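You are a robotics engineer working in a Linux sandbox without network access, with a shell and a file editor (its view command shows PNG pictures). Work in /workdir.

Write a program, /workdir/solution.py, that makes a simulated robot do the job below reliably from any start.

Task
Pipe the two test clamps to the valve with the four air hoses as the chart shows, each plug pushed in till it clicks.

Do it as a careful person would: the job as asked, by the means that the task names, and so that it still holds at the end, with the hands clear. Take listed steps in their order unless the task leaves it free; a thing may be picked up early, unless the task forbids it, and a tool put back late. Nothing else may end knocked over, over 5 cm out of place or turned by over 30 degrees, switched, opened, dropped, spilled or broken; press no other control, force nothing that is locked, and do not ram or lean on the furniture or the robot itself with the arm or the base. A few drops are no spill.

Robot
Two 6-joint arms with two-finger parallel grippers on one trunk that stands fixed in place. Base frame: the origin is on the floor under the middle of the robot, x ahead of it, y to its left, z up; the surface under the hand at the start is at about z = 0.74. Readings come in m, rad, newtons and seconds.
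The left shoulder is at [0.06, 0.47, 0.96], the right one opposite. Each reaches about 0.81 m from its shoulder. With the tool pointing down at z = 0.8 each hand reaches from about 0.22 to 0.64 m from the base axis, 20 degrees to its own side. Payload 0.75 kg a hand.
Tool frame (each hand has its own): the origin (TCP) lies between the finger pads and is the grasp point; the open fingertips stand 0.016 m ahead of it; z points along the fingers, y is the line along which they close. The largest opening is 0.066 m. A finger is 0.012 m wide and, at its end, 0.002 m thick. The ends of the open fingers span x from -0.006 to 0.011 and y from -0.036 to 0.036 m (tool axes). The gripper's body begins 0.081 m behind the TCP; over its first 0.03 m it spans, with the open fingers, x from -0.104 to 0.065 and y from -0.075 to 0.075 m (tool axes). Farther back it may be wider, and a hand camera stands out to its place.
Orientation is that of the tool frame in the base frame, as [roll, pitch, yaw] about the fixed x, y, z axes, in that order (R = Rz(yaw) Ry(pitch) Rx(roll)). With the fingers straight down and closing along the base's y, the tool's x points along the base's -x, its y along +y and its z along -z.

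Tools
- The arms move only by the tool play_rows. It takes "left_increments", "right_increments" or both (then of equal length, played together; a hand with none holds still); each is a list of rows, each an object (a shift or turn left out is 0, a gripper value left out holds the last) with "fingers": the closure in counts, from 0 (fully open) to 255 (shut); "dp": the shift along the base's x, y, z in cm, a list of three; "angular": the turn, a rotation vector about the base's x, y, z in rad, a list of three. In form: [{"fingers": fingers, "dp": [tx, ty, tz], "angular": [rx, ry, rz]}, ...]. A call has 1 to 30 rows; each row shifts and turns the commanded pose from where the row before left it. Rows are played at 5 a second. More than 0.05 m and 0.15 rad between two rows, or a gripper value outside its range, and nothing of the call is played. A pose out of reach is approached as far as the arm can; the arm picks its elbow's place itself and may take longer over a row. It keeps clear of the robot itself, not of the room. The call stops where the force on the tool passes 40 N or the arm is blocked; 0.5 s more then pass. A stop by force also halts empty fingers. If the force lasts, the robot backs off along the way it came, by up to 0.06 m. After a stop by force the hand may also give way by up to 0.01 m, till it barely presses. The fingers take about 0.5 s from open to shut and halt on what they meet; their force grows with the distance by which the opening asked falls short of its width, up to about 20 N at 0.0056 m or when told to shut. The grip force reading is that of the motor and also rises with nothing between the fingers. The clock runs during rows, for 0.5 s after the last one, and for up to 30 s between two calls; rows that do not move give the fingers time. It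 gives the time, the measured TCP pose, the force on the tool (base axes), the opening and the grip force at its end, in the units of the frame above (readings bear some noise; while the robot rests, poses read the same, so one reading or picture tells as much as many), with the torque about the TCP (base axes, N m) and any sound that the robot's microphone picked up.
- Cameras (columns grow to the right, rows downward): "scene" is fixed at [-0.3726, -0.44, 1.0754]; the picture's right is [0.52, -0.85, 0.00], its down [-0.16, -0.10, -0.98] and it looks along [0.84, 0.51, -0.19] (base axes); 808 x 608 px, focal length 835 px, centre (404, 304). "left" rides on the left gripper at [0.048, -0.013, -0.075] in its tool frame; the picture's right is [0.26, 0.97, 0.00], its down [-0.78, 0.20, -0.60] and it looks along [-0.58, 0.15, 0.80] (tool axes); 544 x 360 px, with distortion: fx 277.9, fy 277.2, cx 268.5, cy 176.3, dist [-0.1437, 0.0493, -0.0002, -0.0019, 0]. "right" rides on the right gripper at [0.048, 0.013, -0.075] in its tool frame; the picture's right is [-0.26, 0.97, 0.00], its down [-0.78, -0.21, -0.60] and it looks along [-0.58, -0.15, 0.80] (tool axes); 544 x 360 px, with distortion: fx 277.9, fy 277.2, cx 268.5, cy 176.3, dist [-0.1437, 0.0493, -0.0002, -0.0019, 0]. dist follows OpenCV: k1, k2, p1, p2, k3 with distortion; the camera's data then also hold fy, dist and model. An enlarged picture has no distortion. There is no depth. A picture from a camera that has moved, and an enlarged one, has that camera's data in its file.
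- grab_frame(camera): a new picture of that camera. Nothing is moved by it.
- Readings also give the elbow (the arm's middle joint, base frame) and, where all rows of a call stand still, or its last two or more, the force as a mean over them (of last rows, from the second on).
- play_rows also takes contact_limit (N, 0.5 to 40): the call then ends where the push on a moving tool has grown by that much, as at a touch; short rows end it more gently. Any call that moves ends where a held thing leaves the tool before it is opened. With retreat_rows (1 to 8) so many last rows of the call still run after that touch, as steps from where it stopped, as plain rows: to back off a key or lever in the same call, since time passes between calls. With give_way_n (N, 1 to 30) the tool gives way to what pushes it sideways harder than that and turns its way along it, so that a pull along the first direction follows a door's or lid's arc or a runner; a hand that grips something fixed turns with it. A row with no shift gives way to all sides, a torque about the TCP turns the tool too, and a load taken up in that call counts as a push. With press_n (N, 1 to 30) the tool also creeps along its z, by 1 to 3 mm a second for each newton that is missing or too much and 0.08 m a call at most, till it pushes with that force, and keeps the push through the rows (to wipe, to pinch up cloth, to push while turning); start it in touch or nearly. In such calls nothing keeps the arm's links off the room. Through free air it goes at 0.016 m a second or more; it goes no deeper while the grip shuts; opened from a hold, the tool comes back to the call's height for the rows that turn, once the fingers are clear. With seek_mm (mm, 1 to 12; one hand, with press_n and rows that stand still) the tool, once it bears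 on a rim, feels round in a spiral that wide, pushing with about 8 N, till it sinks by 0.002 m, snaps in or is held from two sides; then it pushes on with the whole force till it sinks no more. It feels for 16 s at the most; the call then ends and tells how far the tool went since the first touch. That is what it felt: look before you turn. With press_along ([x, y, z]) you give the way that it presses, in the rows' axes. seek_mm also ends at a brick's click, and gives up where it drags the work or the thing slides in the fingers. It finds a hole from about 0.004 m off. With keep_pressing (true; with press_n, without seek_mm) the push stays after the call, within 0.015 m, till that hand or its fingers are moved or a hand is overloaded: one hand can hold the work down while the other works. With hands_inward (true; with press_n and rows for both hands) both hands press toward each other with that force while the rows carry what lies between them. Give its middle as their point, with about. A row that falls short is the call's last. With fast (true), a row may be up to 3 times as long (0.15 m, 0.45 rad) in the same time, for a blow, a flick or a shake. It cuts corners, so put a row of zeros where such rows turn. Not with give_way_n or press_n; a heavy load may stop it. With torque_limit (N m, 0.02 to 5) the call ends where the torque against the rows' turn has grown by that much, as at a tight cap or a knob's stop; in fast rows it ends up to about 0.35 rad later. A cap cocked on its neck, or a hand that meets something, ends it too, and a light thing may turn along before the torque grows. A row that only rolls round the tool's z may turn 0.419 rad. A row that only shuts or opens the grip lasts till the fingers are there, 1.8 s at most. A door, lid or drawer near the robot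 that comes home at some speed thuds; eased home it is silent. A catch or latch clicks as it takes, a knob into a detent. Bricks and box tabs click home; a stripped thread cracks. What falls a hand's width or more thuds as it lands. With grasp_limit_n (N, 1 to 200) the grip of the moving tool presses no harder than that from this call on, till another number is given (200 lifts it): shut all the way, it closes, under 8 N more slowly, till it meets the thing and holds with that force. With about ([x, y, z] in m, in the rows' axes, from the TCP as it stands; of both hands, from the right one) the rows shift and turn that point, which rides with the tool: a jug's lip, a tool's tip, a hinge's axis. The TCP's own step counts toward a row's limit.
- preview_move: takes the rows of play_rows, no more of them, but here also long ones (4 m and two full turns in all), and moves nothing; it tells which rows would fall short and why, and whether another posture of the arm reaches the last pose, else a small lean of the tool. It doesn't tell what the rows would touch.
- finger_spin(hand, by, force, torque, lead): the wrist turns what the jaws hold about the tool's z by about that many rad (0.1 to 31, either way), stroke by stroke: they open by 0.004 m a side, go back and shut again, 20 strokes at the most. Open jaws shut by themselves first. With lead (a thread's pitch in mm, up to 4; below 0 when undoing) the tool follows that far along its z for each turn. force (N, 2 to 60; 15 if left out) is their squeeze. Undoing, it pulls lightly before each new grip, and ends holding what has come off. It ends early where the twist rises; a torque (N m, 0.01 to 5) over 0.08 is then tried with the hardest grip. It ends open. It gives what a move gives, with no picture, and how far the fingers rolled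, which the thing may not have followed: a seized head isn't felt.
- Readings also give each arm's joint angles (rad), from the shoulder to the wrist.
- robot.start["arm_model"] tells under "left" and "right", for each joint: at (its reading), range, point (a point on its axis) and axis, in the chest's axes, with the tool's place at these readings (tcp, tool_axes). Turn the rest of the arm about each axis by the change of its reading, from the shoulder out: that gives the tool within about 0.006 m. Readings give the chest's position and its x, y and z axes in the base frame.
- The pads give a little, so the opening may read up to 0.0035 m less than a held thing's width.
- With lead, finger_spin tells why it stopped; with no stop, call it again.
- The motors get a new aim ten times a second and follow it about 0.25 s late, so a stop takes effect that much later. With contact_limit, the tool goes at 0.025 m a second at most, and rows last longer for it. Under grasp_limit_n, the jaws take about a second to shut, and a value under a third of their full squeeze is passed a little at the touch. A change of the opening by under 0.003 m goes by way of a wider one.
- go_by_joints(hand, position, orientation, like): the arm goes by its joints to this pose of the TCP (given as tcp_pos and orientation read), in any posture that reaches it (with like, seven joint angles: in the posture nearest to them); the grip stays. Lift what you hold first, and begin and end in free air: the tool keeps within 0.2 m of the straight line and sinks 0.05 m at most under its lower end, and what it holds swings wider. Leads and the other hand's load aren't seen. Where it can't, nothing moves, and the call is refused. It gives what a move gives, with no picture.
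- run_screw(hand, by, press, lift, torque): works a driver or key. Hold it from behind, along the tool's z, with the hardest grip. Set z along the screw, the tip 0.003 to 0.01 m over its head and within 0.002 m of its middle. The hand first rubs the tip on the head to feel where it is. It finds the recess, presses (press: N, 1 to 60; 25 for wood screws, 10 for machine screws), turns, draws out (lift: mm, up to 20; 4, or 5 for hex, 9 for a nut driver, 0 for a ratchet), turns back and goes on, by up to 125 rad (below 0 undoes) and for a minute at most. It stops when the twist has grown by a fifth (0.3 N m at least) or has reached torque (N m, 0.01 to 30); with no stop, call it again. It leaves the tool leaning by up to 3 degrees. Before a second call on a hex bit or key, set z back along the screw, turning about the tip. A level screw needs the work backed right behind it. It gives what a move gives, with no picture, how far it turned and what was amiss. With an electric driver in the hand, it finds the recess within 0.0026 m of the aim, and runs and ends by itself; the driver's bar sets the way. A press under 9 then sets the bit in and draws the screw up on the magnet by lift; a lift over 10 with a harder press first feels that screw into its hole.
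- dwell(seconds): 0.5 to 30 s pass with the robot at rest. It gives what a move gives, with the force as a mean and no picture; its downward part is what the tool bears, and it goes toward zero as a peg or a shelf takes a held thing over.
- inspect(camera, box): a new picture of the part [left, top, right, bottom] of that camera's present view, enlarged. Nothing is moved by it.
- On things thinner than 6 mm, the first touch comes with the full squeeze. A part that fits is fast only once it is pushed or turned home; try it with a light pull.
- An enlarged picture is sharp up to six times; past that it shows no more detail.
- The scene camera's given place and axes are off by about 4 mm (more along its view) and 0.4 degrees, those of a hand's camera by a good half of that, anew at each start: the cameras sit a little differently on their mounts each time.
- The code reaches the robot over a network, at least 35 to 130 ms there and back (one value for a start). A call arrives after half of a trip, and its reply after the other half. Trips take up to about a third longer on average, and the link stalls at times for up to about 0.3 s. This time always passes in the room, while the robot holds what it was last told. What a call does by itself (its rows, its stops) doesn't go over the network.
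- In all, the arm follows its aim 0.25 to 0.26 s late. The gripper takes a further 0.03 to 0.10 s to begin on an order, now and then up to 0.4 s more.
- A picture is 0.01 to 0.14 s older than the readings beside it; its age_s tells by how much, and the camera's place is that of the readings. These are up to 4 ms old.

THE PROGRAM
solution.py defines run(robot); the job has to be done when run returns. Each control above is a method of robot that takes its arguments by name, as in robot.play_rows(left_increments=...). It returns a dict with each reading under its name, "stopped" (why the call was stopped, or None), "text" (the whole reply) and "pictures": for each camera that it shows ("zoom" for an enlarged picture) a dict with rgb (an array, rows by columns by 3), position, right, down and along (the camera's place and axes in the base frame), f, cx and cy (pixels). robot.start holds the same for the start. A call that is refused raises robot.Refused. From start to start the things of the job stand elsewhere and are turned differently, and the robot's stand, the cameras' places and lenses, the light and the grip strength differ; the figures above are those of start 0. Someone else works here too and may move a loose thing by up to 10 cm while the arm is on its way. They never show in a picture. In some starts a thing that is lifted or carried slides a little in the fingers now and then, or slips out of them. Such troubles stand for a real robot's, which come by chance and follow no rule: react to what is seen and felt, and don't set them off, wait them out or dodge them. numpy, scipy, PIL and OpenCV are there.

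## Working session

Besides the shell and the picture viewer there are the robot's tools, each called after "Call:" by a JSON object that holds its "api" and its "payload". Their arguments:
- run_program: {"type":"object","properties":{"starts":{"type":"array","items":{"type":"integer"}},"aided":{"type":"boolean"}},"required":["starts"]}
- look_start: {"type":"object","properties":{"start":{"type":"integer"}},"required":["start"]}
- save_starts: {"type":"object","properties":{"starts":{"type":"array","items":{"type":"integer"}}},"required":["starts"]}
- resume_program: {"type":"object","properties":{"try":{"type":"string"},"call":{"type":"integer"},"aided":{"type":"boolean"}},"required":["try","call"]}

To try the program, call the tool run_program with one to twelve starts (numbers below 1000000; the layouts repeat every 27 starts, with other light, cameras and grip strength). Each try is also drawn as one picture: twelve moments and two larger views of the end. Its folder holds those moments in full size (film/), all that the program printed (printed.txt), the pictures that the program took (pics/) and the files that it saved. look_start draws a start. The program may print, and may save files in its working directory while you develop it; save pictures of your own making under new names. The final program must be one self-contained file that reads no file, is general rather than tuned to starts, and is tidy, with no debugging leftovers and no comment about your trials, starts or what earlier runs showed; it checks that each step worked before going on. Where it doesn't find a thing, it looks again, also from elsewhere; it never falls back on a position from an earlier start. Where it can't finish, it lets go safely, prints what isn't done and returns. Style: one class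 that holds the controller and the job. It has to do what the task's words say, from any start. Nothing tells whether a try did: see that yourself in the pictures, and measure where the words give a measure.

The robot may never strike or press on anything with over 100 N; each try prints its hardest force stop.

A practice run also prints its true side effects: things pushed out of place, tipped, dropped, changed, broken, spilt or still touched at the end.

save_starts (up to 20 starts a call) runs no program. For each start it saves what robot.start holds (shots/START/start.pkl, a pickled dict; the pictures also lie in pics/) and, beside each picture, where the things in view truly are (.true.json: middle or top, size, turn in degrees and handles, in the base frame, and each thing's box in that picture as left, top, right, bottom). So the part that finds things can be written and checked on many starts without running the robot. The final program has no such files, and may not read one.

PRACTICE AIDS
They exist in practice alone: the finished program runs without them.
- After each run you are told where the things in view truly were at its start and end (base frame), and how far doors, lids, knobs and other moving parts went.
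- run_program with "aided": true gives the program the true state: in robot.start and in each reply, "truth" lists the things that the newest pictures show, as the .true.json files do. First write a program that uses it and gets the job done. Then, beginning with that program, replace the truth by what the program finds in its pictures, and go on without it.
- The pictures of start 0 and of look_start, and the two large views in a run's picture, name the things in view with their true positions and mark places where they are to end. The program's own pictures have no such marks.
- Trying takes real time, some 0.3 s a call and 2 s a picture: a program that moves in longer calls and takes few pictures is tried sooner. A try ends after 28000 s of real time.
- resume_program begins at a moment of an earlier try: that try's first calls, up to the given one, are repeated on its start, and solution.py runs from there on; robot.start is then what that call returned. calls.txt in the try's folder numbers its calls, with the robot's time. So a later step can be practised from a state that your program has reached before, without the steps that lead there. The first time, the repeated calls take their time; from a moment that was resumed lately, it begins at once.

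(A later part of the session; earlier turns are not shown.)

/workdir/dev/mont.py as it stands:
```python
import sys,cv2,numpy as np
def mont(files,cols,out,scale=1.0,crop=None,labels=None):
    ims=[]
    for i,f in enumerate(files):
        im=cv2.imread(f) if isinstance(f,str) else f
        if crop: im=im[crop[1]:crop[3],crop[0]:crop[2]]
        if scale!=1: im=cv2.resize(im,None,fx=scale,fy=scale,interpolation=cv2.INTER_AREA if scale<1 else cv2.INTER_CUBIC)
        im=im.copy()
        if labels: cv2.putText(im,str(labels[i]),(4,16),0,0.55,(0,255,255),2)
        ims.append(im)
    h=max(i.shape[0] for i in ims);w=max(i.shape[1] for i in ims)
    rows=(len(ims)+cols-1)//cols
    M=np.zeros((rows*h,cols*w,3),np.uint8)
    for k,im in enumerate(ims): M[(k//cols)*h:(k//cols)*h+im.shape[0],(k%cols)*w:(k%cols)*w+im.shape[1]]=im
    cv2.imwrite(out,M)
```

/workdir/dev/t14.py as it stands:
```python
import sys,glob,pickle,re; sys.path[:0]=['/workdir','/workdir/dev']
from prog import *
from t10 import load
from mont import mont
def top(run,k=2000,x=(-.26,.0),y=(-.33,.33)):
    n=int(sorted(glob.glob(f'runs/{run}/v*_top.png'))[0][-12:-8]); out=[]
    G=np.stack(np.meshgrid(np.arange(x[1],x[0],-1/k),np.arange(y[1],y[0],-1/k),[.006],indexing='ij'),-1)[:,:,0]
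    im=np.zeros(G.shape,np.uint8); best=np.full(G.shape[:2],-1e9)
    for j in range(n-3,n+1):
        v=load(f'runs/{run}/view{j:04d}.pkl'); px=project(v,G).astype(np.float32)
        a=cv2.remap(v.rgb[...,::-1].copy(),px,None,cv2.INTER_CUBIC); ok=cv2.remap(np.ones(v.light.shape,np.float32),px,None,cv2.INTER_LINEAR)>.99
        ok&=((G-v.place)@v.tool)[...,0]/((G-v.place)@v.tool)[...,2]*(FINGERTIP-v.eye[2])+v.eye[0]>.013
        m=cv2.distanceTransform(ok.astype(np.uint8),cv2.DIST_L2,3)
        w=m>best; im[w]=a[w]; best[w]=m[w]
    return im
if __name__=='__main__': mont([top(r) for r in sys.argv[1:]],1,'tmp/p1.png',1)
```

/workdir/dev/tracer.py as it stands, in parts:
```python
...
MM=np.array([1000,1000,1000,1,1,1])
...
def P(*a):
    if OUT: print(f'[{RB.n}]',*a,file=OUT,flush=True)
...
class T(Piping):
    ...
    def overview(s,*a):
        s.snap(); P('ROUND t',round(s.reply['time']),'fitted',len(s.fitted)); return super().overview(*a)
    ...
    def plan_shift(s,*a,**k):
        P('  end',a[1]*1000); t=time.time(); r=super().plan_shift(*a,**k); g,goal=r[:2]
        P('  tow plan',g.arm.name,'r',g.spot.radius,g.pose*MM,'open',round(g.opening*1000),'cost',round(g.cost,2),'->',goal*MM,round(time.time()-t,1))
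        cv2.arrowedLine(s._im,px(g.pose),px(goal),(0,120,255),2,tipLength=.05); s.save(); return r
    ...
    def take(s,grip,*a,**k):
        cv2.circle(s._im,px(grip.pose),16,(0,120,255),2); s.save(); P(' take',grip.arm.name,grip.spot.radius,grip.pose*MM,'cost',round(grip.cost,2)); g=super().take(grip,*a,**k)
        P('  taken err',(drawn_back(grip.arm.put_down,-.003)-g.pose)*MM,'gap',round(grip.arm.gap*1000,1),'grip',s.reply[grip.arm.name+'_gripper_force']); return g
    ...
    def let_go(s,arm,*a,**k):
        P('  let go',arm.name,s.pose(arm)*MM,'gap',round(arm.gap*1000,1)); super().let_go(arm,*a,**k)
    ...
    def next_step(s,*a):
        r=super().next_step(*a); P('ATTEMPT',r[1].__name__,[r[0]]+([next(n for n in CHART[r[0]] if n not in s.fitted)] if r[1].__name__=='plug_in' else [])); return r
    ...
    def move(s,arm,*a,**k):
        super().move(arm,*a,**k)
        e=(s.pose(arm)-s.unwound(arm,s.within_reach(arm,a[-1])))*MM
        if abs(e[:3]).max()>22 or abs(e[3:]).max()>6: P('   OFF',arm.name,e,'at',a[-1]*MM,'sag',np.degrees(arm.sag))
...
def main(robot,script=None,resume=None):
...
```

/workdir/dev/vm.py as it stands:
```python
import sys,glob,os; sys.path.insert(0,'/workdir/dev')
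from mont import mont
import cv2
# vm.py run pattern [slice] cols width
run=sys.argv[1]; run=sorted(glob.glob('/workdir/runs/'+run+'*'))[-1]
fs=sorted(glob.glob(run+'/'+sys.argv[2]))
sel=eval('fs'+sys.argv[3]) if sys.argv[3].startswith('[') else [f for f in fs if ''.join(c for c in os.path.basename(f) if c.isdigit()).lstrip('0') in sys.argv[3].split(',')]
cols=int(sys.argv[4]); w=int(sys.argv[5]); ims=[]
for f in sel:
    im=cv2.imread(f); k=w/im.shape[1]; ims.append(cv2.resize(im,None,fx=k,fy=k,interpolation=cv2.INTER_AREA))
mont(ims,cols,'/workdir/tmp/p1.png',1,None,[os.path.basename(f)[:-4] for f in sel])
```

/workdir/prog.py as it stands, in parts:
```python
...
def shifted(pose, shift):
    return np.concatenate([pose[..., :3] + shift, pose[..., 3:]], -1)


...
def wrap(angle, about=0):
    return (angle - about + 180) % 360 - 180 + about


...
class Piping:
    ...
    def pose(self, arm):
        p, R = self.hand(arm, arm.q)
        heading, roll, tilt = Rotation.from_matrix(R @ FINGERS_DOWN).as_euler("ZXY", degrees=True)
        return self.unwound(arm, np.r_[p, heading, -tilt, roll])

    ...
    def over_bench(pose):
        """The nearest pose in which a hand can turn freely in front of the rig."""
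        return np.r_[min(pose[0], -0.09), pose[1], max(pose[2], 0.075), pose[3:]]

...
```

View /workdir/tmp/p2.png

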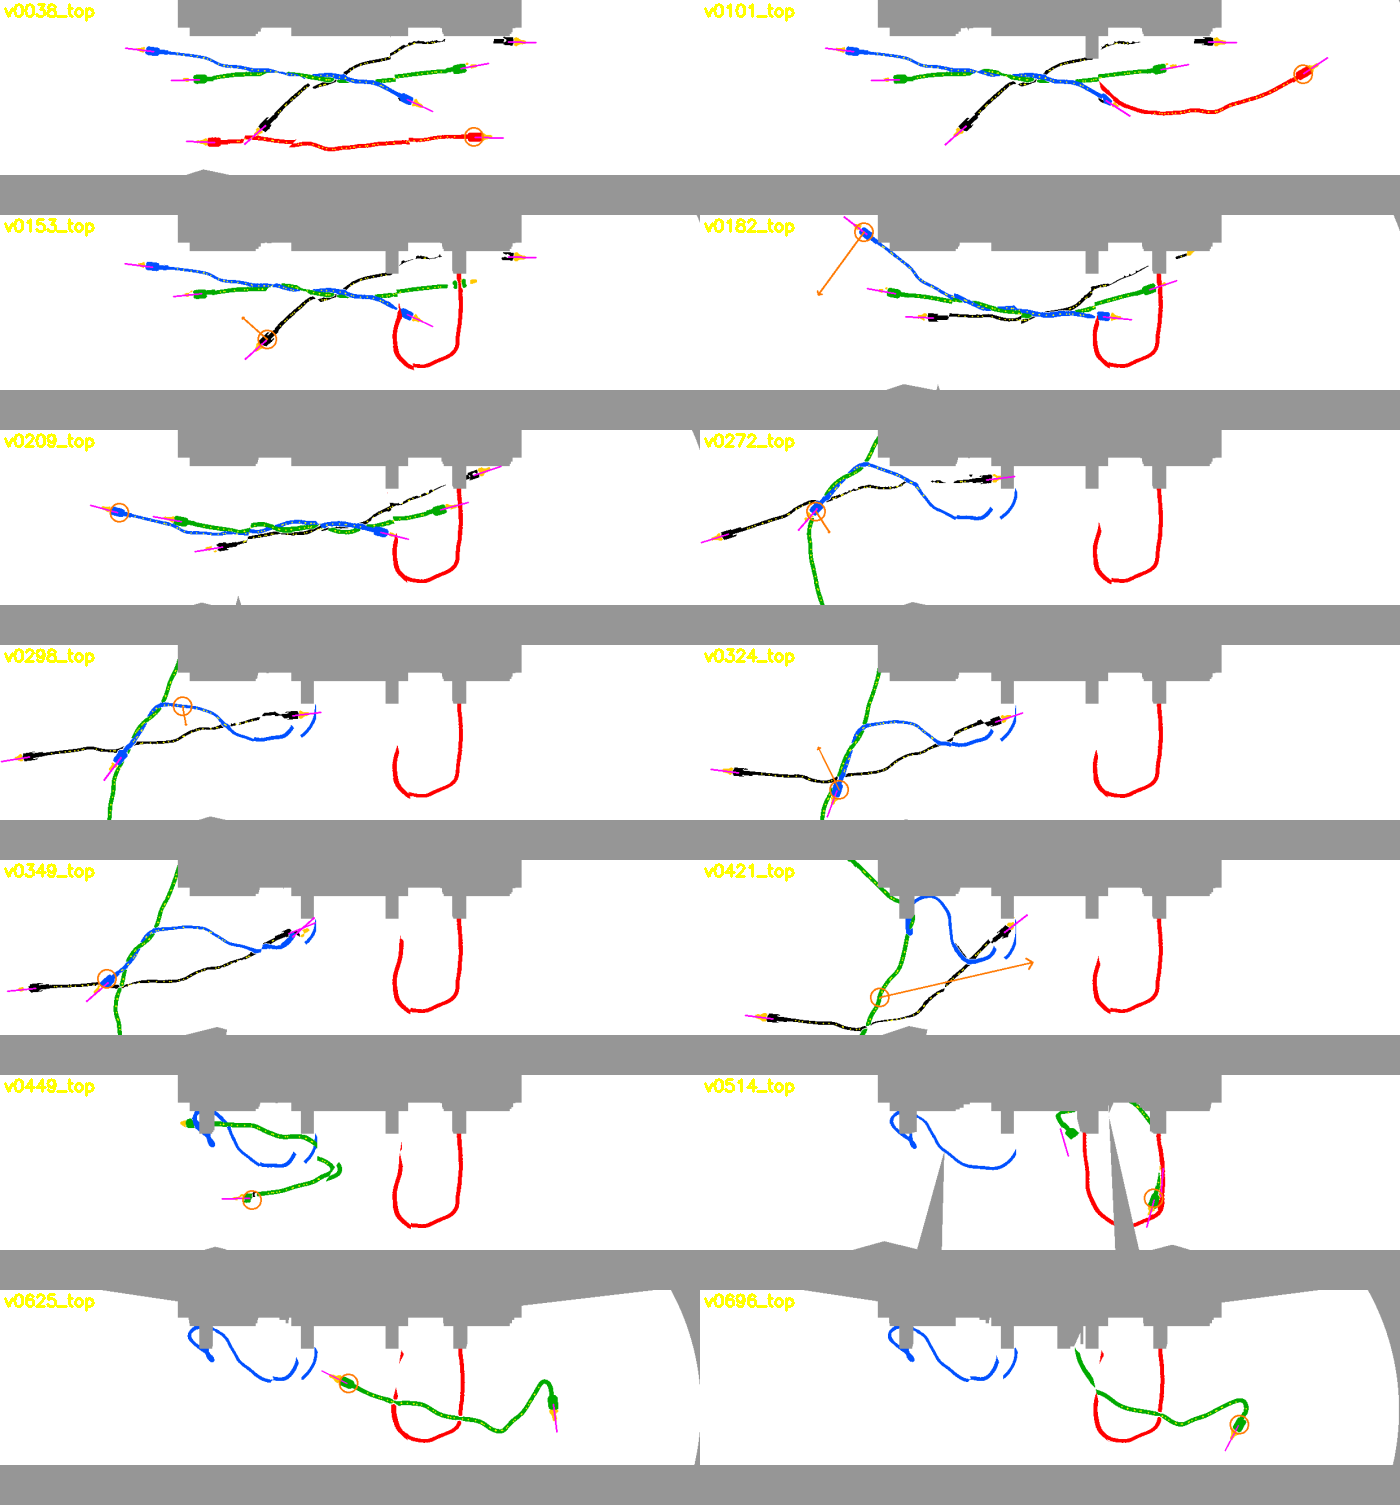

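View /workdir/tmp/p1.png

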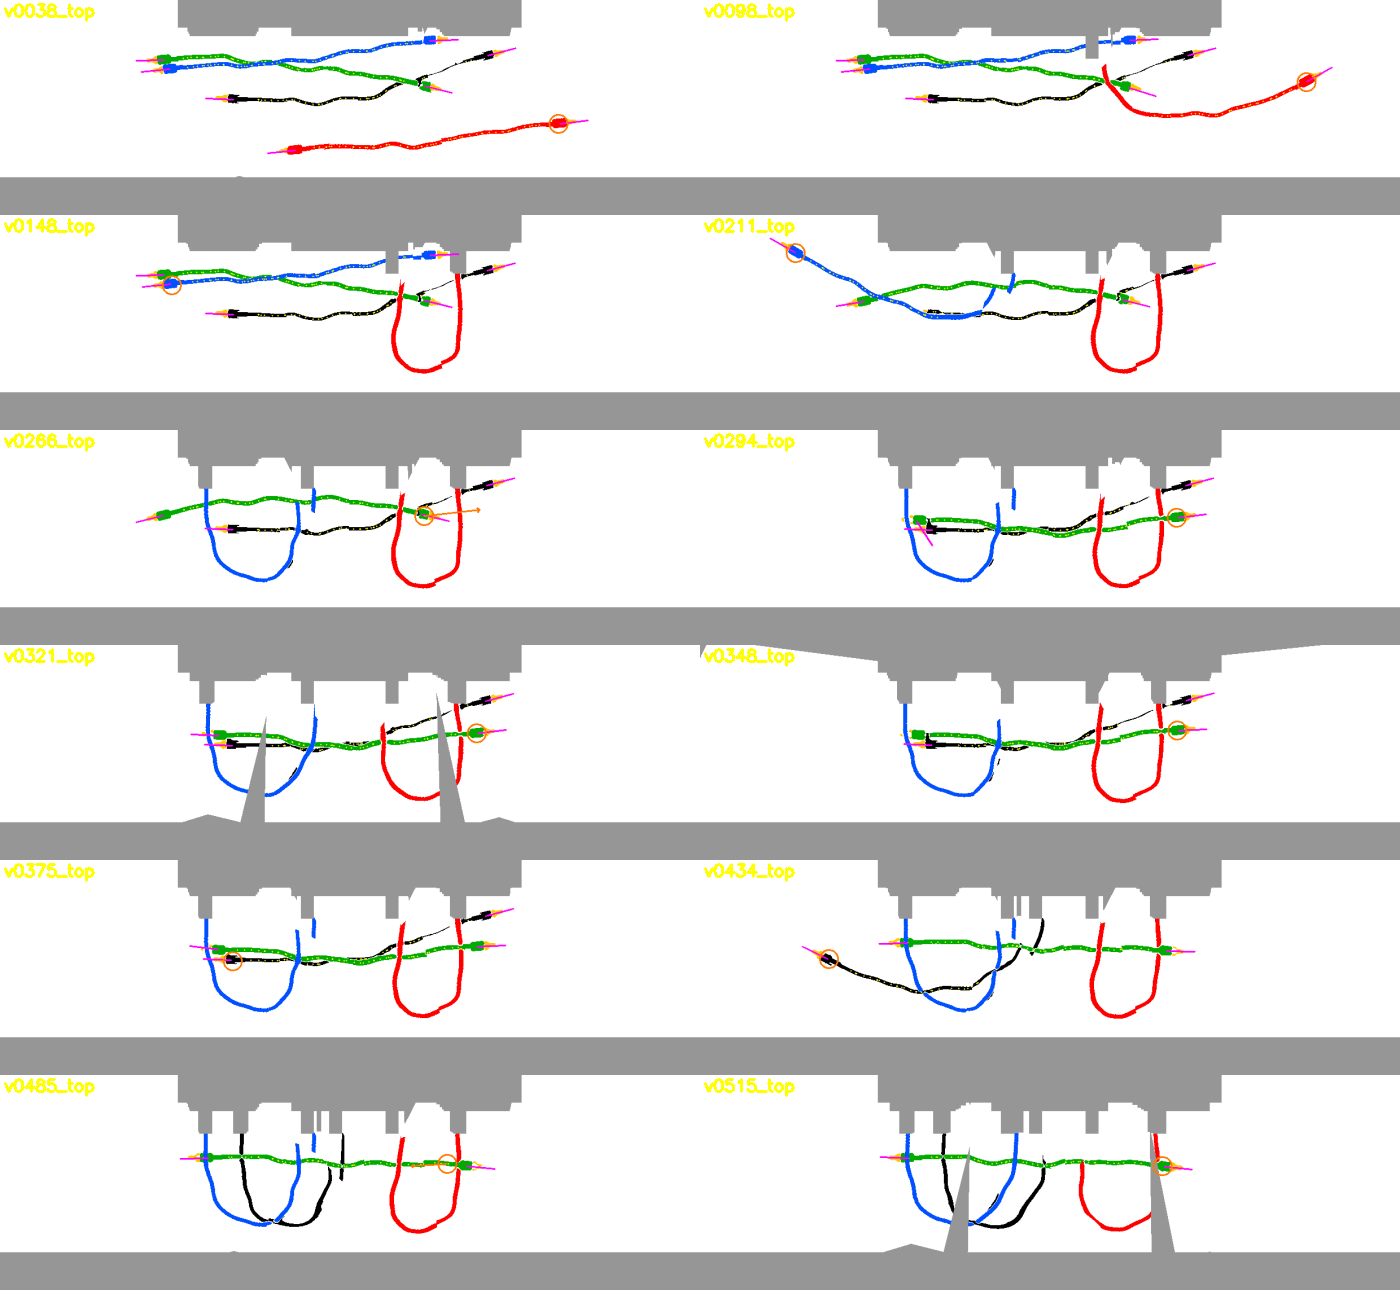

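```bash
cd /workdir && cat dev/rounds.py; cat > solution.py <<'EOF'
import sys; sys.path[:0]=['/workdir','/workdir/dev']
import tracer
from tracer import *
def watch(C,arm='left'):
    r=C.robot.grab_frame(camera=arm); cv2.imwrite(f'v{C.robot.n:04d}_w.jpg',r['pictures'][arm]['rgb'][...,::-1])
    P('  W',C.pose(C.arms[1])*MM,[(*np.round(((np.array(t['centre'])-C.origin)@C.frame)*1000).astype(int).tolist(),int(wrap(t['yaw']+90))) for t in r.get('truth') or [] if 'red hose plug' in t['name']])
def script(C):
    B=C.overview(0); colour,step,scene,end=C.next_step(B)
    planned,goal=C.plan_shift(scene,end); arm=C.take(planned,colour).arm; watch(C)
    a=C.over_bench(shifted(arm.put_down,[0,0,.04])); b=C.over_bench(shifted(goal,[0,0,.04]))
    for p in list(np.linspace(a,b,5))+[goal]:
        C.move(arm,p,pace=.018); watch(C)
    C.let_go(arm); watch(C)
def run(robot): tracer.main(robot,script,("052_start25",34))
EOF
python3 dev/t14.py 052_start26 052_start0
```

```text
import sys; sys.path[:0]=['/workdir','/workdir/dev']
import tracer
from tracer import *
def make(n,shots=True):
    def script(C):
        if shots:
            mv=C.move
            def move(arm,*goals,**k):
                if k.get('pace')==0.018:
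                    C.shot('before')
                    for g in goals: mv(arm,g,**k); P('   at',C.pose(arm)*MM,arm.force); C.shot()
                else: mv(arm,*goals,**k)
            C.move=move; C.snap=lambda: None
        for i in range(n):
            if len(C.fitted)==8: break
            if not C.attempt(C.do_step,0): C.recover()
        C.shot('end')
    return script
```

Call:
{"api": "resume_program", "payload": {"try": "052_start25", "call": 34, "aided": true}}

```text
start 25: the program ran to its end; ended at 92 s after 36 calls; force stops 0; side effects: none; picture: runs/053_start25/film.png
truly, at the start (base frame, m): blue air hose middle [0.33, 0.041, 0.752]; blue hose plug middle [0.246, 0.26, 0.747], turned -153.0 degrees; blue hose plug middle [0.361, -0.193, 0.748], turned 3.0 degrees; black air hose middle [0.299, -0.137, 0.743]; black hose plug middle [0.327, 0.1, 0.747], turned -5.0 degrees; black hose plug middle [0.283, -0.374, 0.747], turned 175.0 degrees; green air hose middle [0.378, 0.076, 0.743]; green hose plug middle [0.347, 0.312, 0.747], turned 8.0 degrees; green hose plug middle [0.421, -0.159, 0.747], turned -172.0 degrees; red hose plug middle [0.214, -0.252, 0.747], turned -179.0 degrees
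truly, at the end (base frame, m): blue air hose middle [0.33, 0.041, 0.752]; blue hose plug middle [0.246, 0.26, 0.747], turned -153.0 degrees; blue hose plug middle [0.361, -0.193, 0.748], turned 3.0 degrees; black air hose middle [0.299, -0.137, 0.743]; black hose plug middle [0.327, 0.1, 0.748], turned -5.0 degrees; black hose plug middle [0.283, -0.374, 0.748], turned 175.0 degrees; green air hose middle [0.378, 0.076, 0.743]; green hose plug middle [0.347, 0.312, 0.747], turned 8.0 degrees; green hose plug middle [0.421, -0.159, 0.747], turned -172.0 degrees; red air hose middle [0.262, -0.187, 0.745]; red hose plug middle [0.179, 0.035, 0.747], turned 26.0 degrees; red hose plug middle [0.313, -0.419, 0.747], turned -176.0 degrees
fitted 0
```

View /workdir/tmp/p1.png

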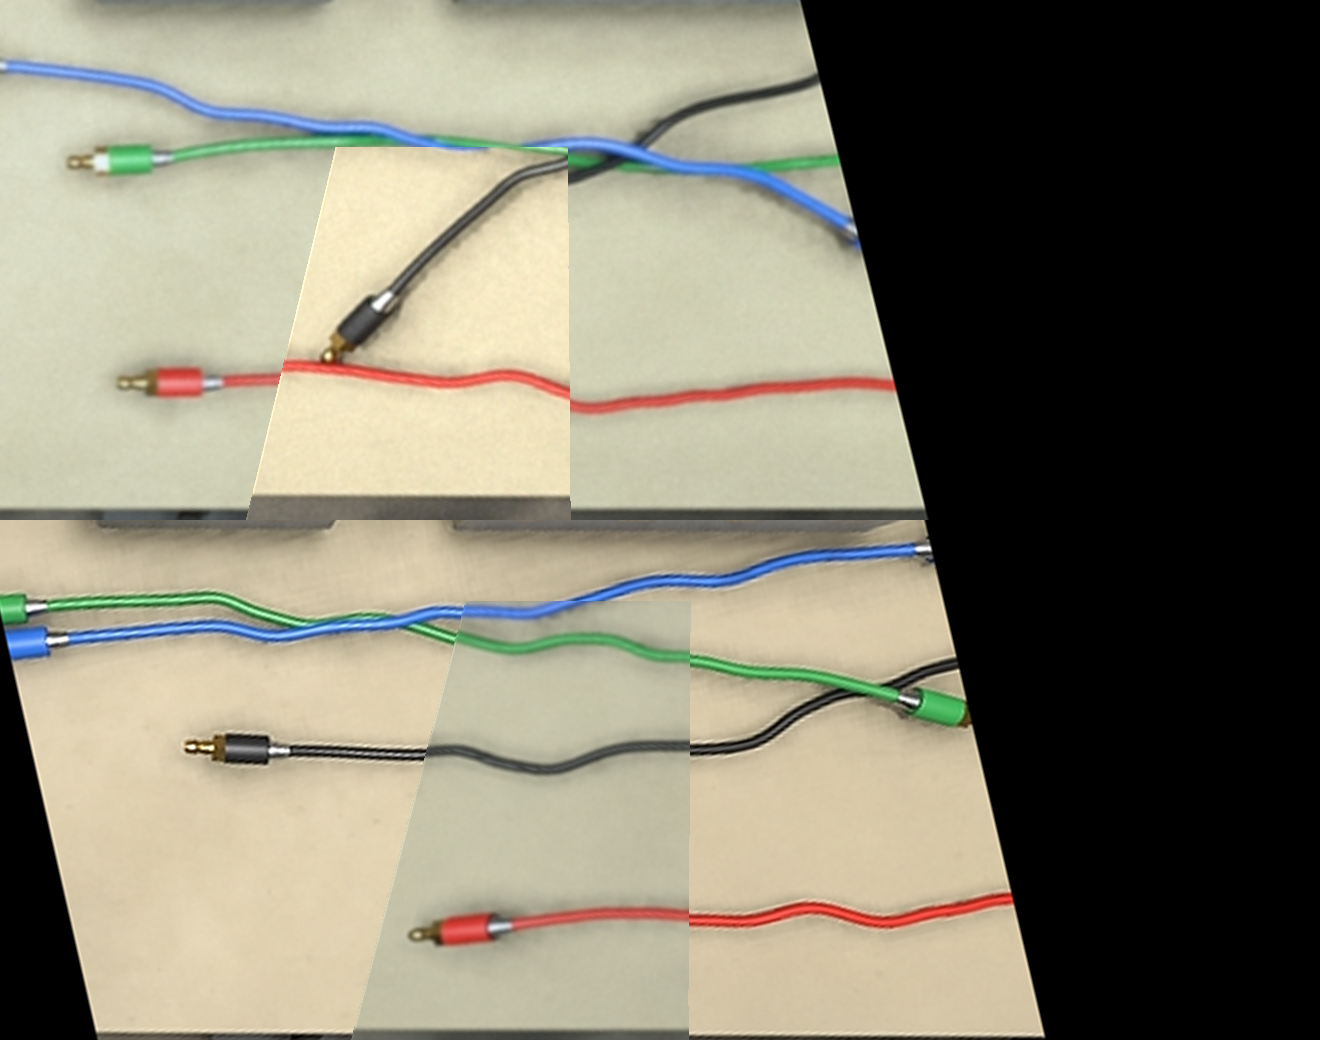

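```bash
cd /workdir && grep " W \|close\|tow plan" runs/053_start25/out.txt; python3 dev/vm.py 053_start25 'v*_w.jpg' '[0:8]' 4 350
```

```text
[38]   tow plan right r 0.0075 [-215.4 -205.2   19.7  -92.     0.   -25. ] open 25 cost 2.78 -> [-120.  -370.    23.7  -90.     0.     0. ] 0.1
[42]   close [-213.4 -208.3   18.2  -89.6    0.   -18. ] open 20 cost 4.44
[54]   W [-211.4 -204.8   59.2  -89.1   -1.1  -17.5] [(-217, 263, 8, 91), (-210, -211, 49, -88)]
[56]   W [-209.3 -206.6   76.3  -89.    -1.   -17.6] [(-218, 258, 8, 92), (-208, -213, 65, -88)]
[58]   W [-190.6 -249.3   75.9  -89.5   -0.1  -14. ] [(-219, 214, 8, 96), (-189, -256, 64, -89)]
[60]   W [-165.8 -289.4   76.6  -90.     0.    -9.2] [(-239, 167, 8, 105), (-164, -296, 64, -89)]
[62]   W [-142.9 -328.7   75.3  -89.8   -0.3   -4.5] [(-246, 120, 7, 110), (-141, -337, 62, -89)]
[64]   W [-120.5 -371.5   75.4  -90.     0.2    0.3] [(-245, 70, 8, 115), (-118, -380, 62, -89)]
[66]   W [-122.1 -372.    22.6  -89.8    0.2   -0. ] [(-247, 75, 7, 116), (-120, -380, 9, -89)]
[70]   W [-117.3 -368.4  152.2  -90.4    0.2    0.5] [(-247, 75, 7, 116), (-120, -381, 7, -86)]
```

View /workdir/tmp/p1.png

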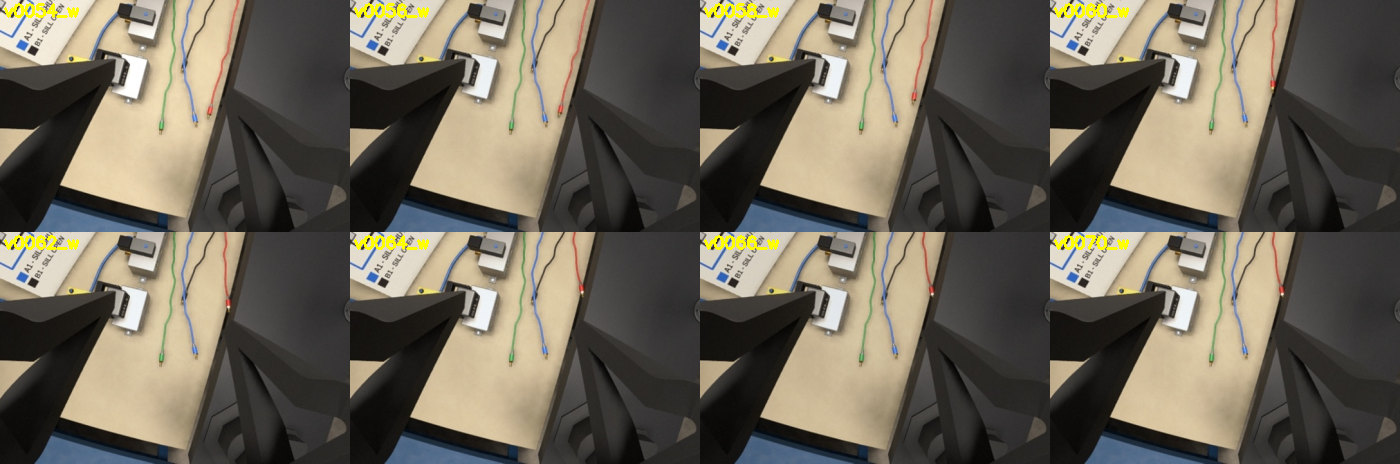

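```bash
cd /workdir; ls; wc -l prog.py; sed -n 1,330p prog.py
```

```text
__pycache__
dev
pics
prog.py
runs
shots
solution.py
src
start0
tmp
1152 prog.py
"""Pipes the two test clamps to the valve with the four air hoses.

Lengths are in metres. All places are in the rig's frame: its origin is on the bench under the
middle of the row of ports, x goes into the ports, y to the left and z up. A pose is
[x, y, z, heading, tilt, roll], the angles in degrees; a held plug points along the heading.
"""
from itertools import combinations, product
from types import SimpleNamespace

import cv2
import numpy as np
from scipy import ndimage
from scipy.optimize import least_squares
from scipy.spatial import cKDTree
from scipy.spatial.transform import Rotation

# The chart: each hose's port on the valve and on its clamp, the inner loops first.
CHART = {"black": ("B1", "SILL OPEN"), "red": ("B2", "BELT SHUT"),
         "blue": ("A1", "SILL SHUT"), "green": ("A2", "BELT OPEN")}
# Hues as seen against the bench: the direction in log-chroma and the strength at which they begin.
HUES = {"red": (3, 0.18), "brass": (-72, 0.06), "green": (-157, 0.08), "blue": (132, 0.17)}

# The rig: its ports, and its blocks as (front, y, half width, height).
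PORTS = {name: np.array([0, y, 0.040]) for name, y in [
    ("SILL SHUT", 0.255), ("SILL OPEN", 0.195), ("A1", 0.075), ("B1", 0.025),
    ("A2", -0.025), ("B2", -0.075), ("BELT SHUT", -0.195), ("BELT OPEN", -0.255)]}
ROW = np.array(list(PORTS.values()))
BLOCKS = [(0, 0, 0.1, 0.075), (0.005, 0.05, 0.015, 0.1), (0, 0.225, 0.055, 0.075),
          (0.035, 0.225, 0.035, 0.135), (0.015, 0.15, 0.15, 0.012)]
PORT_RADIUS, PORT_BORE = 0.0097, 0.0053
BENCH_HEIGHT, BENCH_END = 0.74, 0.65
STAND_FRONT, STAND_HEIGHT = 0.183, 0.1
GRID = np.stack(np.meshgrid(np.arange(-0.32, 0.1, 0.001), np.arange(-0.62, 0.62, 0.001),
                            [0.005], indexing="ij"), -1)[:, :, 0].astype(np.float32)

# A plug, from the middle of its sleeve towards its tip: (material, [(length, radius), ...]).
PLUG = [("other", [(-0.04, 0.0033), (-0.0205, 0.0033)]),
        ("other", [(-0.0205, 0.0037), (-0.011, 0.0055)]),
        ("sleeve", [(-0.011, 0.0066), (-0.0102, 0.0074), (0.0102, 0.0074), (0.011, 0.0068)]),
        ("brass", [(0.011, 0.007), (0.0175, 0.007)]),
        ("brass", [(0.0175, 0.0035), (0.0285, 0.0035), (0.031, 0.0025), (0.032, 0.0005)])]
MATERIALS = ["other", "sleeve", "brass"]
EDGE_NOISE = 1.0
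ENTERED, SEATED, PLUG_END = 0.004, 0.0145, 0.035
NOSE, SLEEVE_RADIUS = 0.032, 0.0075
HOSE_RADIUS, HOSE_LENGTH, BEND_RADIUS = 0.0033, 0.465, 0.115

# The arm: the half width of each joint's friction band (rad) and its stiffness (N m/rad).
JOINTS = [0, 1, 3, 4, 5, 6]
PLAY = np.array([0.002, 0.019, 0.008, 0, 0, 0])
STIFFNESS = np.array([140, 320, 290, 76, 220, 200])
MOST_SAG = 0.08
WRIST, REACH, FULL_REACH = 0.2, 0.575, 0.595
FINGERS_DOWN = np.diag([-1.0, 1.0, -1.0])
FINGERTIP, FINGER_SLOPE, FULL_OPENING = 0.016, 0.35, 0.066
GRIPPER = np.array(
    [(x * (0.006 + FINGER_SLOPE * d), y * (0.0145 + 0.42 * d), FINGERTIP - d)
     for d in np.arange(0.004, 0.09, 0.008) for x in (-1, 0, 1) for y in (-1, 1)]
    + [(x * (0.035 - abs(y) / 5), y, -0.08) for x in np.linspace(-1, 1, 5) for y in np.linspace(-0.075, 0.075, 11)]
    + [(x, y, z) for x, z in ((0.065, -0.07), (-0.06, -0.1), (-0.104, -0.1)) for y in (-0.02, 0, 0.02)])
FINGER_END = np.array([(0.002 + x * (0.006 + 0.24 * d), y * (0.002 + 0.38 * d), FINGERTIP - d)
                       for d in (0, 0.012) for x in (-1, 1) for y in (0, 1)])
TILT = 25

# Poses of the left hand (mirrored for the right one) and the picture rows that are enlarged.
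BARE_VIEWS = np.array([[-0.14, 0.48, 0.2, 0, 0, 0], [-0.08, 0.42, 0.2, 0, 0, 0]])
ROW_VIEW = np.array([-0.22, 0.10, 0.29, -15, 35, 0])
PORT_VIEWS = np.array([[-0.16, 0.26, 0.19, 0, 20, 0], [-0.15, 0.06, 0.15, 0, 20, 0],
                       [-0.16, 0.10, 0.19, 35, 15, 0], [-0.15, 0.30, 0.17, -50, 15, 0]])
WATCH = np.array([-0.09, 0.25, 0.49, 90, -35, -5])
ELSEWHERE = np.array([[0, 0, 0, 0, 0, 0], [0.02, 0.05, 0, 0, 0, 0], [-0.04, -0.03, 0, 0, 0, 0]])
LOOKOUT = np.array([-0.2, 0.2, 0.45, 90, -52, 0])
DRAWING = np.array([[-0.1, 0.5, 0.08, 90, 30, 0], [-0.09, 0.6, 0.22, 90, 50, 0], [-0.07, 0.6, 0.38, 90, 62, 0]])
HANGING = np.array([-0.04, 0.45, 0.5, 90, 55, 0])
LAYING = np.array([[-0.03, 0.38, 0.5, -88, 42, 0], [-0.035, 0.32, 0.45, -88, 42, 0], [-0.045, 0.19, 0.36, -88, 35, 0],
                   [-0.055, 0.08, 0.24, -88, 30, 0], [-0.065, 0.01, 0.14, -88, TILT, 0], [-0.075, 0, 0.06, -85, TILT, 0]])
SET_ASIDE = np.array([-0.07, 0, 0.018, -20, TILT, 0])
WHOLE, HALVES, HOVER, SLIT = (0, 360), [(0, 205), (155, 360)], (0, 180), (100, 250)
# Where the plug is aimed, push after push, from where the port is seen (to the arm's side, up).
AIMS = np.array([[0, 0, 0], [0, 0, 1.5], [0, -1.2, -0.7], [0, 1.2, -0.7]]) / 1000
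ROUNDS = 30


def turn(vector):
    return Rotation.from_rotvec(vector).as_matrix()


def turn_between(a, b):
    return Rotation.from_matrix(b @ a.T).as_rotvec()


def tool_axes(pose):
    heading, tilt, roll = np.asarray(pose, float)[..., 3:].T
    angles = np.stack([heading, roll, -tilt], -1)
    return Rotation.from_euler("ZXY", angles, degrees=True).as_matrix() @ FINGERS_DOWN


def shifted(pose, shift):
    return np.concatenate([pose[..., :3] + shift, pose[..., 3:]], -1)


def drawn_back(pose, distance):
    return shifted(pose, -distance * tool_axes(pose)[..., 2])


def wrap(angle, about=0):
    return (angle - about + 180) % 360 - 180 + about


def along(heading):
    return np.stack([np.cos(np.radians(heading)), np.sin(np.radians(heading))], -1)


def heading_of(vector):
    return np.degrees(np.arctan2(vector[..., 1], vector[..., 0]))


def length(vector):
    return np.linalg.norm(vector, axis=-1)


def sample(image, points):
    """The values of a top-view image at these places."""
    cells = np.rint((points[..., :2] - GRID[0, 0, :2]) * 1000).astype(int)
    cells = np.clip(cells, 0, np.array(image.shape) - 1)
    return image[cells[..., 0], cells[..., 1]]


def blur(image, sigma):
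    return cv2.GaussianBlur(image.astype(np.float32), (0, 0), sigma)


def median(image, size):
    return cv2.medianBlur(np.clip(image * 200 + 128, 0, 255).astype(np.uint8), size) / 200 - 0.64


def shade(tint, name):
    """How clearly (0 to 1) each log-chroma value has the named hue."""
    direction, faint = HUES[name]
    tint = tint * np.exp(-1j * np.radians(direction))
    return np.clip((tint.real - abs(tint.imag) - faint) / 0.24, 0, 1).astype(np.float32)


def greyness(tint):
    """How clearly (0 to 1) each log-chroma value is neutral, unlike a shadow on the bench."""
    tint = blur(tint.real, 1) + 1j * blur(tint.imag, 1)
    return np.clip(1.9 - abs(tint - (-0.04 + 0.12j)) / 0.09, 0, 1)


def disc(size):
    return cv2.getStructuringElement(cv2.MORPH_ELLIPSE, (size, size))


def grown(mask, size):
    return cv2.dilate(mask.astype(np.uint8), disc(size)) > 0


def solid(mask, size, speck=25):
    """The mask with its highlights filled in and its specks left out."""
    mask = cv2.morphologyEx(mask.astype(np.uint8), cv2.MORPH_CLOSE, disc(size))
    _, labels, stats, _ = cv2.connectedComponentsWithStats(mask)
    return (stats[:, cv2.CC_STAT_AREA] > speck)[labels] & (mask > 0)


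def project(view, points):
    seen = (points - view.place) @ (view.axes @ view.lens.T)
    return seen[..., :2] / np.maximum(seen[..., 2:], 1e-3)


def rays(view, pixels):
    return np.insert(pixels, 2, 1, axis=-1) @ (view.axes @ np.linalg.inv(view.lens)).T


def unproject(view, pixels, height):
    ray = rays(view, pixels)
    return view.place + ray * (height - view.place[2]) / np.minimum(ray[..., 2:], -1e-3)


def past_fingers(view, ray, margin):
    """Which of these lines of sight pass over the fingertips or between the fingers."""
    x, y, z = np.moveaxis(ray @ view.tool, -1, 0)
    eye = view.arm.eye
    half_width = 0.006 + FINGER_SLOPE * (FINGERTIP - eye[2])
    tip = (FINGERTIP - eye[2]) / np.maximum(z, 1e-6)
    enter = (eye[0] - half_width) / np.maximum(-x - FINGER_SLOPE * z, 1e-6)
    leave = np.minimum(tip, (eye[0] + half_width) / np.maximum(FINGER_SLOPE * z - x, 1e-6))
    widest = np.maximum(abs(eye[1] + enter * y), abs(eye[1] + leave * y))
    return (eye[0] + tip * x > 0.011 + margin) | (widest < view.gap / 2 - margin)


def plug_parts(centre, axis):
    """A plug as convex parts: (material, points)."""
    across = np.cross(axis, [0, 0, 1]) / np.hypot(axis[0], axis[1])
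    rim = along(np.arange(0, 360, 15)) @ [across, np.cross(axis, across)]
    return [(material, np.concatenate([centre + s * axis + r * rim for s, r in rings]))
            for material, rings in PLUG]


def plug_axis(layout):
    """The direction of a held plug in the tool's frame."""
    tilt, skew = np.radians(layout[3:5])
    return np.array([-np.cos(tilt), skew, np.sin(tilt)])


def port_parts(centre):
    corners = np.insert(along(np.arange(30, 390, 60)), 0, 0, axis=1)
    return [("brass", centre + PORT_RADIUS * corners), ("other", centre + PORT_BORE * corners - [1e-4, 0, 0])]


def outline(view, parts):
    """Points on the visible borders of the materials, as blends of the parts' points.

    Gives their blends, their outward normals in the picture and their materials.
    """
    pixels = project(view, np.concatenate([points for _, points in parts]))
    firsts = np.cumsum([0] + [len(points) for _, points in parts])
    drawing = np.zeros(view.light.shape, np.uint8)
    blends, normals, materials = [], [], []
    for index in np.argsort([-length(points.mean(0) - view.place) for _, points in parts]):
        material, own = MATERIALS.index(parts[index][0]), pixels[firsts[index]:firsts[index + 1]]
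        hull = firsts[index] + cv2.convexHull(own.astype(np.float32), returnPoints=False).ravel()
        cv2.fillConvexPoly(drawing, np.rint(pixels[hull]).astype(np.int32), material)
        for a, b in zip(hull, np.roll(hull, -1)):
            side = pixels[b] - pixels[a]
            count = int(length(side) / 2) + 1
            for share, sign in product((np.arange(count) + 0.5) / count, (1, -1)):
                blends.append(np.bincount([a, b], [1 - share, share], len(pixels)))
                normals.append(sign * side[::-1] * [1, -1] / length(side))
    blends, normals = np.array(blends), np.array(normals)
    inside, outside = (ndimage.map_coordinates(drawing, (blends @ pixels + reach * normals).T[::-1], order=0, cval=9)
                       for reach in (-2, 2))
    visible = (inside != outside) & (inside > 0) & (np.maximum(inside, outside) < 9)
    return blends[visible], normals[visible], inside[visible]


def fit_outline(view, maps, parts_of, x, expected, spread):
    """The parameters, near the expected ones, at which the parts' outlines lie on the materials' edges.

    Also gives the share of the outline that was found.
    """
    def pixels_of(x):
        return project(view, np.concatenate([points for _, points in parts_of(x)]))

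    scale = view.lens[0, 0] / length(parts_of(x)[0][1].mean(0) - view.place)
    maps = np.stack([blur(maps[name], 0.7) for name in MATERIALS[1:]])
    for reach in scale * np.geomspace(0.004, 0.0005, 14):
        blends, normals, materials = outline(view, parts_of(x))
        points = blends @ pixels_of(x)
        offsets = np.linspace(-2, 2, 33) * reach
        columns, rows = np.moveaxis(points[:, None] + offsets[:, None] * normals[:, None], -1, 0)
        profiles = ndimage.map_coordinates(maps, [materials[:, None] - 1 + 0 * rows, rows, columns], order=1, mode="nearest")
        drops = np.maximum(-np.gradient(profiles, axis=1), 0) * np.exp(-(offsets / reach) ** 2 / 2)
        misses = drops ** 2 @ offsets / ((drops ** 2).sum(1) + 1e-9)
        trust = np.clip(drops.sum(1) * 3 - 0.3, 0, 1) / (1 + (2 * misses / reach) ** 2)
        slopes = np.array([((blends @ pixels_of(x + step) - points) * normals).sum(1)
                           for step in np.diag(spread) / 100]) * 100
        weighted = slopes * trust / (EDGE_NOISE * reach) ** 2
        x = x + spread * np.linalg.solve(weighted @ slopes.T + np.eye(len(x)), weighted @ misses + (expected - x) / spread)
    return x, trust.mean()


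class Piping:
    def __init__(self, robot):
        self.robot = robot
        self.reply = robot.start
        self.origin, self.frame = np.array([0.49, 0, BENCH_HEIGHT]), np.eye(3)
        self.arms = [self.make_arm("left", 1), self.make_arm("right", -1)]
        self.sightings = []
        self.edge = -0.3
        self.fitted = set()
        self.tries = dict.fromkeys(CHART, 0)
        self.tried_spots = []
        self.heard, self.popped, self.finished = "", False, False
        self.heights = self.obstacles()

    def obstacles(self, margin=0.004):
        """The height of the rig and its fitted plugs over each place on the bench."""
        blocks = [(front, side * y, half_width, height) for front, y, half_width, height in BLOCKS for side in (1, -1)]
        blocks += [(-0.04, PORTS[name][1], SLEEVE_RADIUS, PORTS[name][2] + SLEEVE_RADIUS) for name in self.fitted]
        return np.max([(height + margin) * (GRID[..., 0] > front - margin) * (abs(GRID[..., 1] - y) < half_width + margin)
                       for front, y, half_width, height in blocks], axis=0)

    # ---- The arms ----

    def make_arm(self, name, side):
        model, camera = self.reply["arm_model"][name], self.reply["pictures"][name]
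        chest = np.array(self.reply["chest position"])
        axes = np.array(model["axis"])[JOINTS]
        tcp, tool = self.reading(name)
        arm = SimpleNamespace(
            name=name, side=side, mirror=np.array([1, side, 1, side, 1, side]),
            rest=np.array(model["at"])[JOINTS], points=np.array(model["point"])[JOINTS] + chest,
            axes=axes / length(axes)[:, None], tcp=model["tcp"] + chest,
            tool=Rotation.from_matrix(np.transpose(model["tool_axes"])).as_matrix(),
            mount=(camera["position"] - tcp) @ tool,
            eye_axes=tool.T @ np.c_[camera["right"], camera["down"], camera["along"]],
            limits=(np.array(model["range"])[JOINTS] + [0.1, -0.1]).T,
            offset=np.zeros(6), sag=np.zeros(6), bench=0.07 - 0.17j,
            bias=np.array([0, -0.0005 * side, 0.001]), put_down=None)
        self.read(arm)
        arm.aim, arm.eye = arm.q, arm.mount
        return arm

    def reading(self, name):
        turned = Rotation.from_euler("xyz", self.reply[name + "_orientation"])
        return np.array(self.reply[name + "_tcp_pos"]), turned.as_matrix()

    def read(self, arm):
        coarse = np.array(self.reply[arm.name + "_joint angles"])[JOINTS]
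        arm.q = self.inverse(arm, *self.reading(arm.name), coarse)
        arm.gap = self.reply[arm.name + "_finger_gap"]
        arm.force = np.array(self.reply[arm.name + "_contact_force"]) @ self.frame

    @staticmethod
    def forward(arm, q):
        """The tool's place, axes and Jacobian in the base frame."""
        R, shift, axes, points = np.eye(3), np.zeros(3), [], []
        for axis, point, step in zip(arm.axes, arm.points, turn(arm.axes * (q - arm.rest)[:, None])):
            axes.append(R @ axis)
            points.append(R @ point + shift)
            shift = shift + R @ (point - step @ point)
            R = R @ step
        tcp = R @ arm.tcp + shift
        return tcp, R @ arm.tool, np.hstack([np.cross(axes, tcp - np.array(points)), axes]).T

    def inverse(self, arm, tcp, tool, q):
        for _ in range(30):
            p, R, J = self.forward(arm, q)
            error = np.r_[tcp - p, turn_between(R, tool)]
            if abs(error).max() < 1e-6:
```

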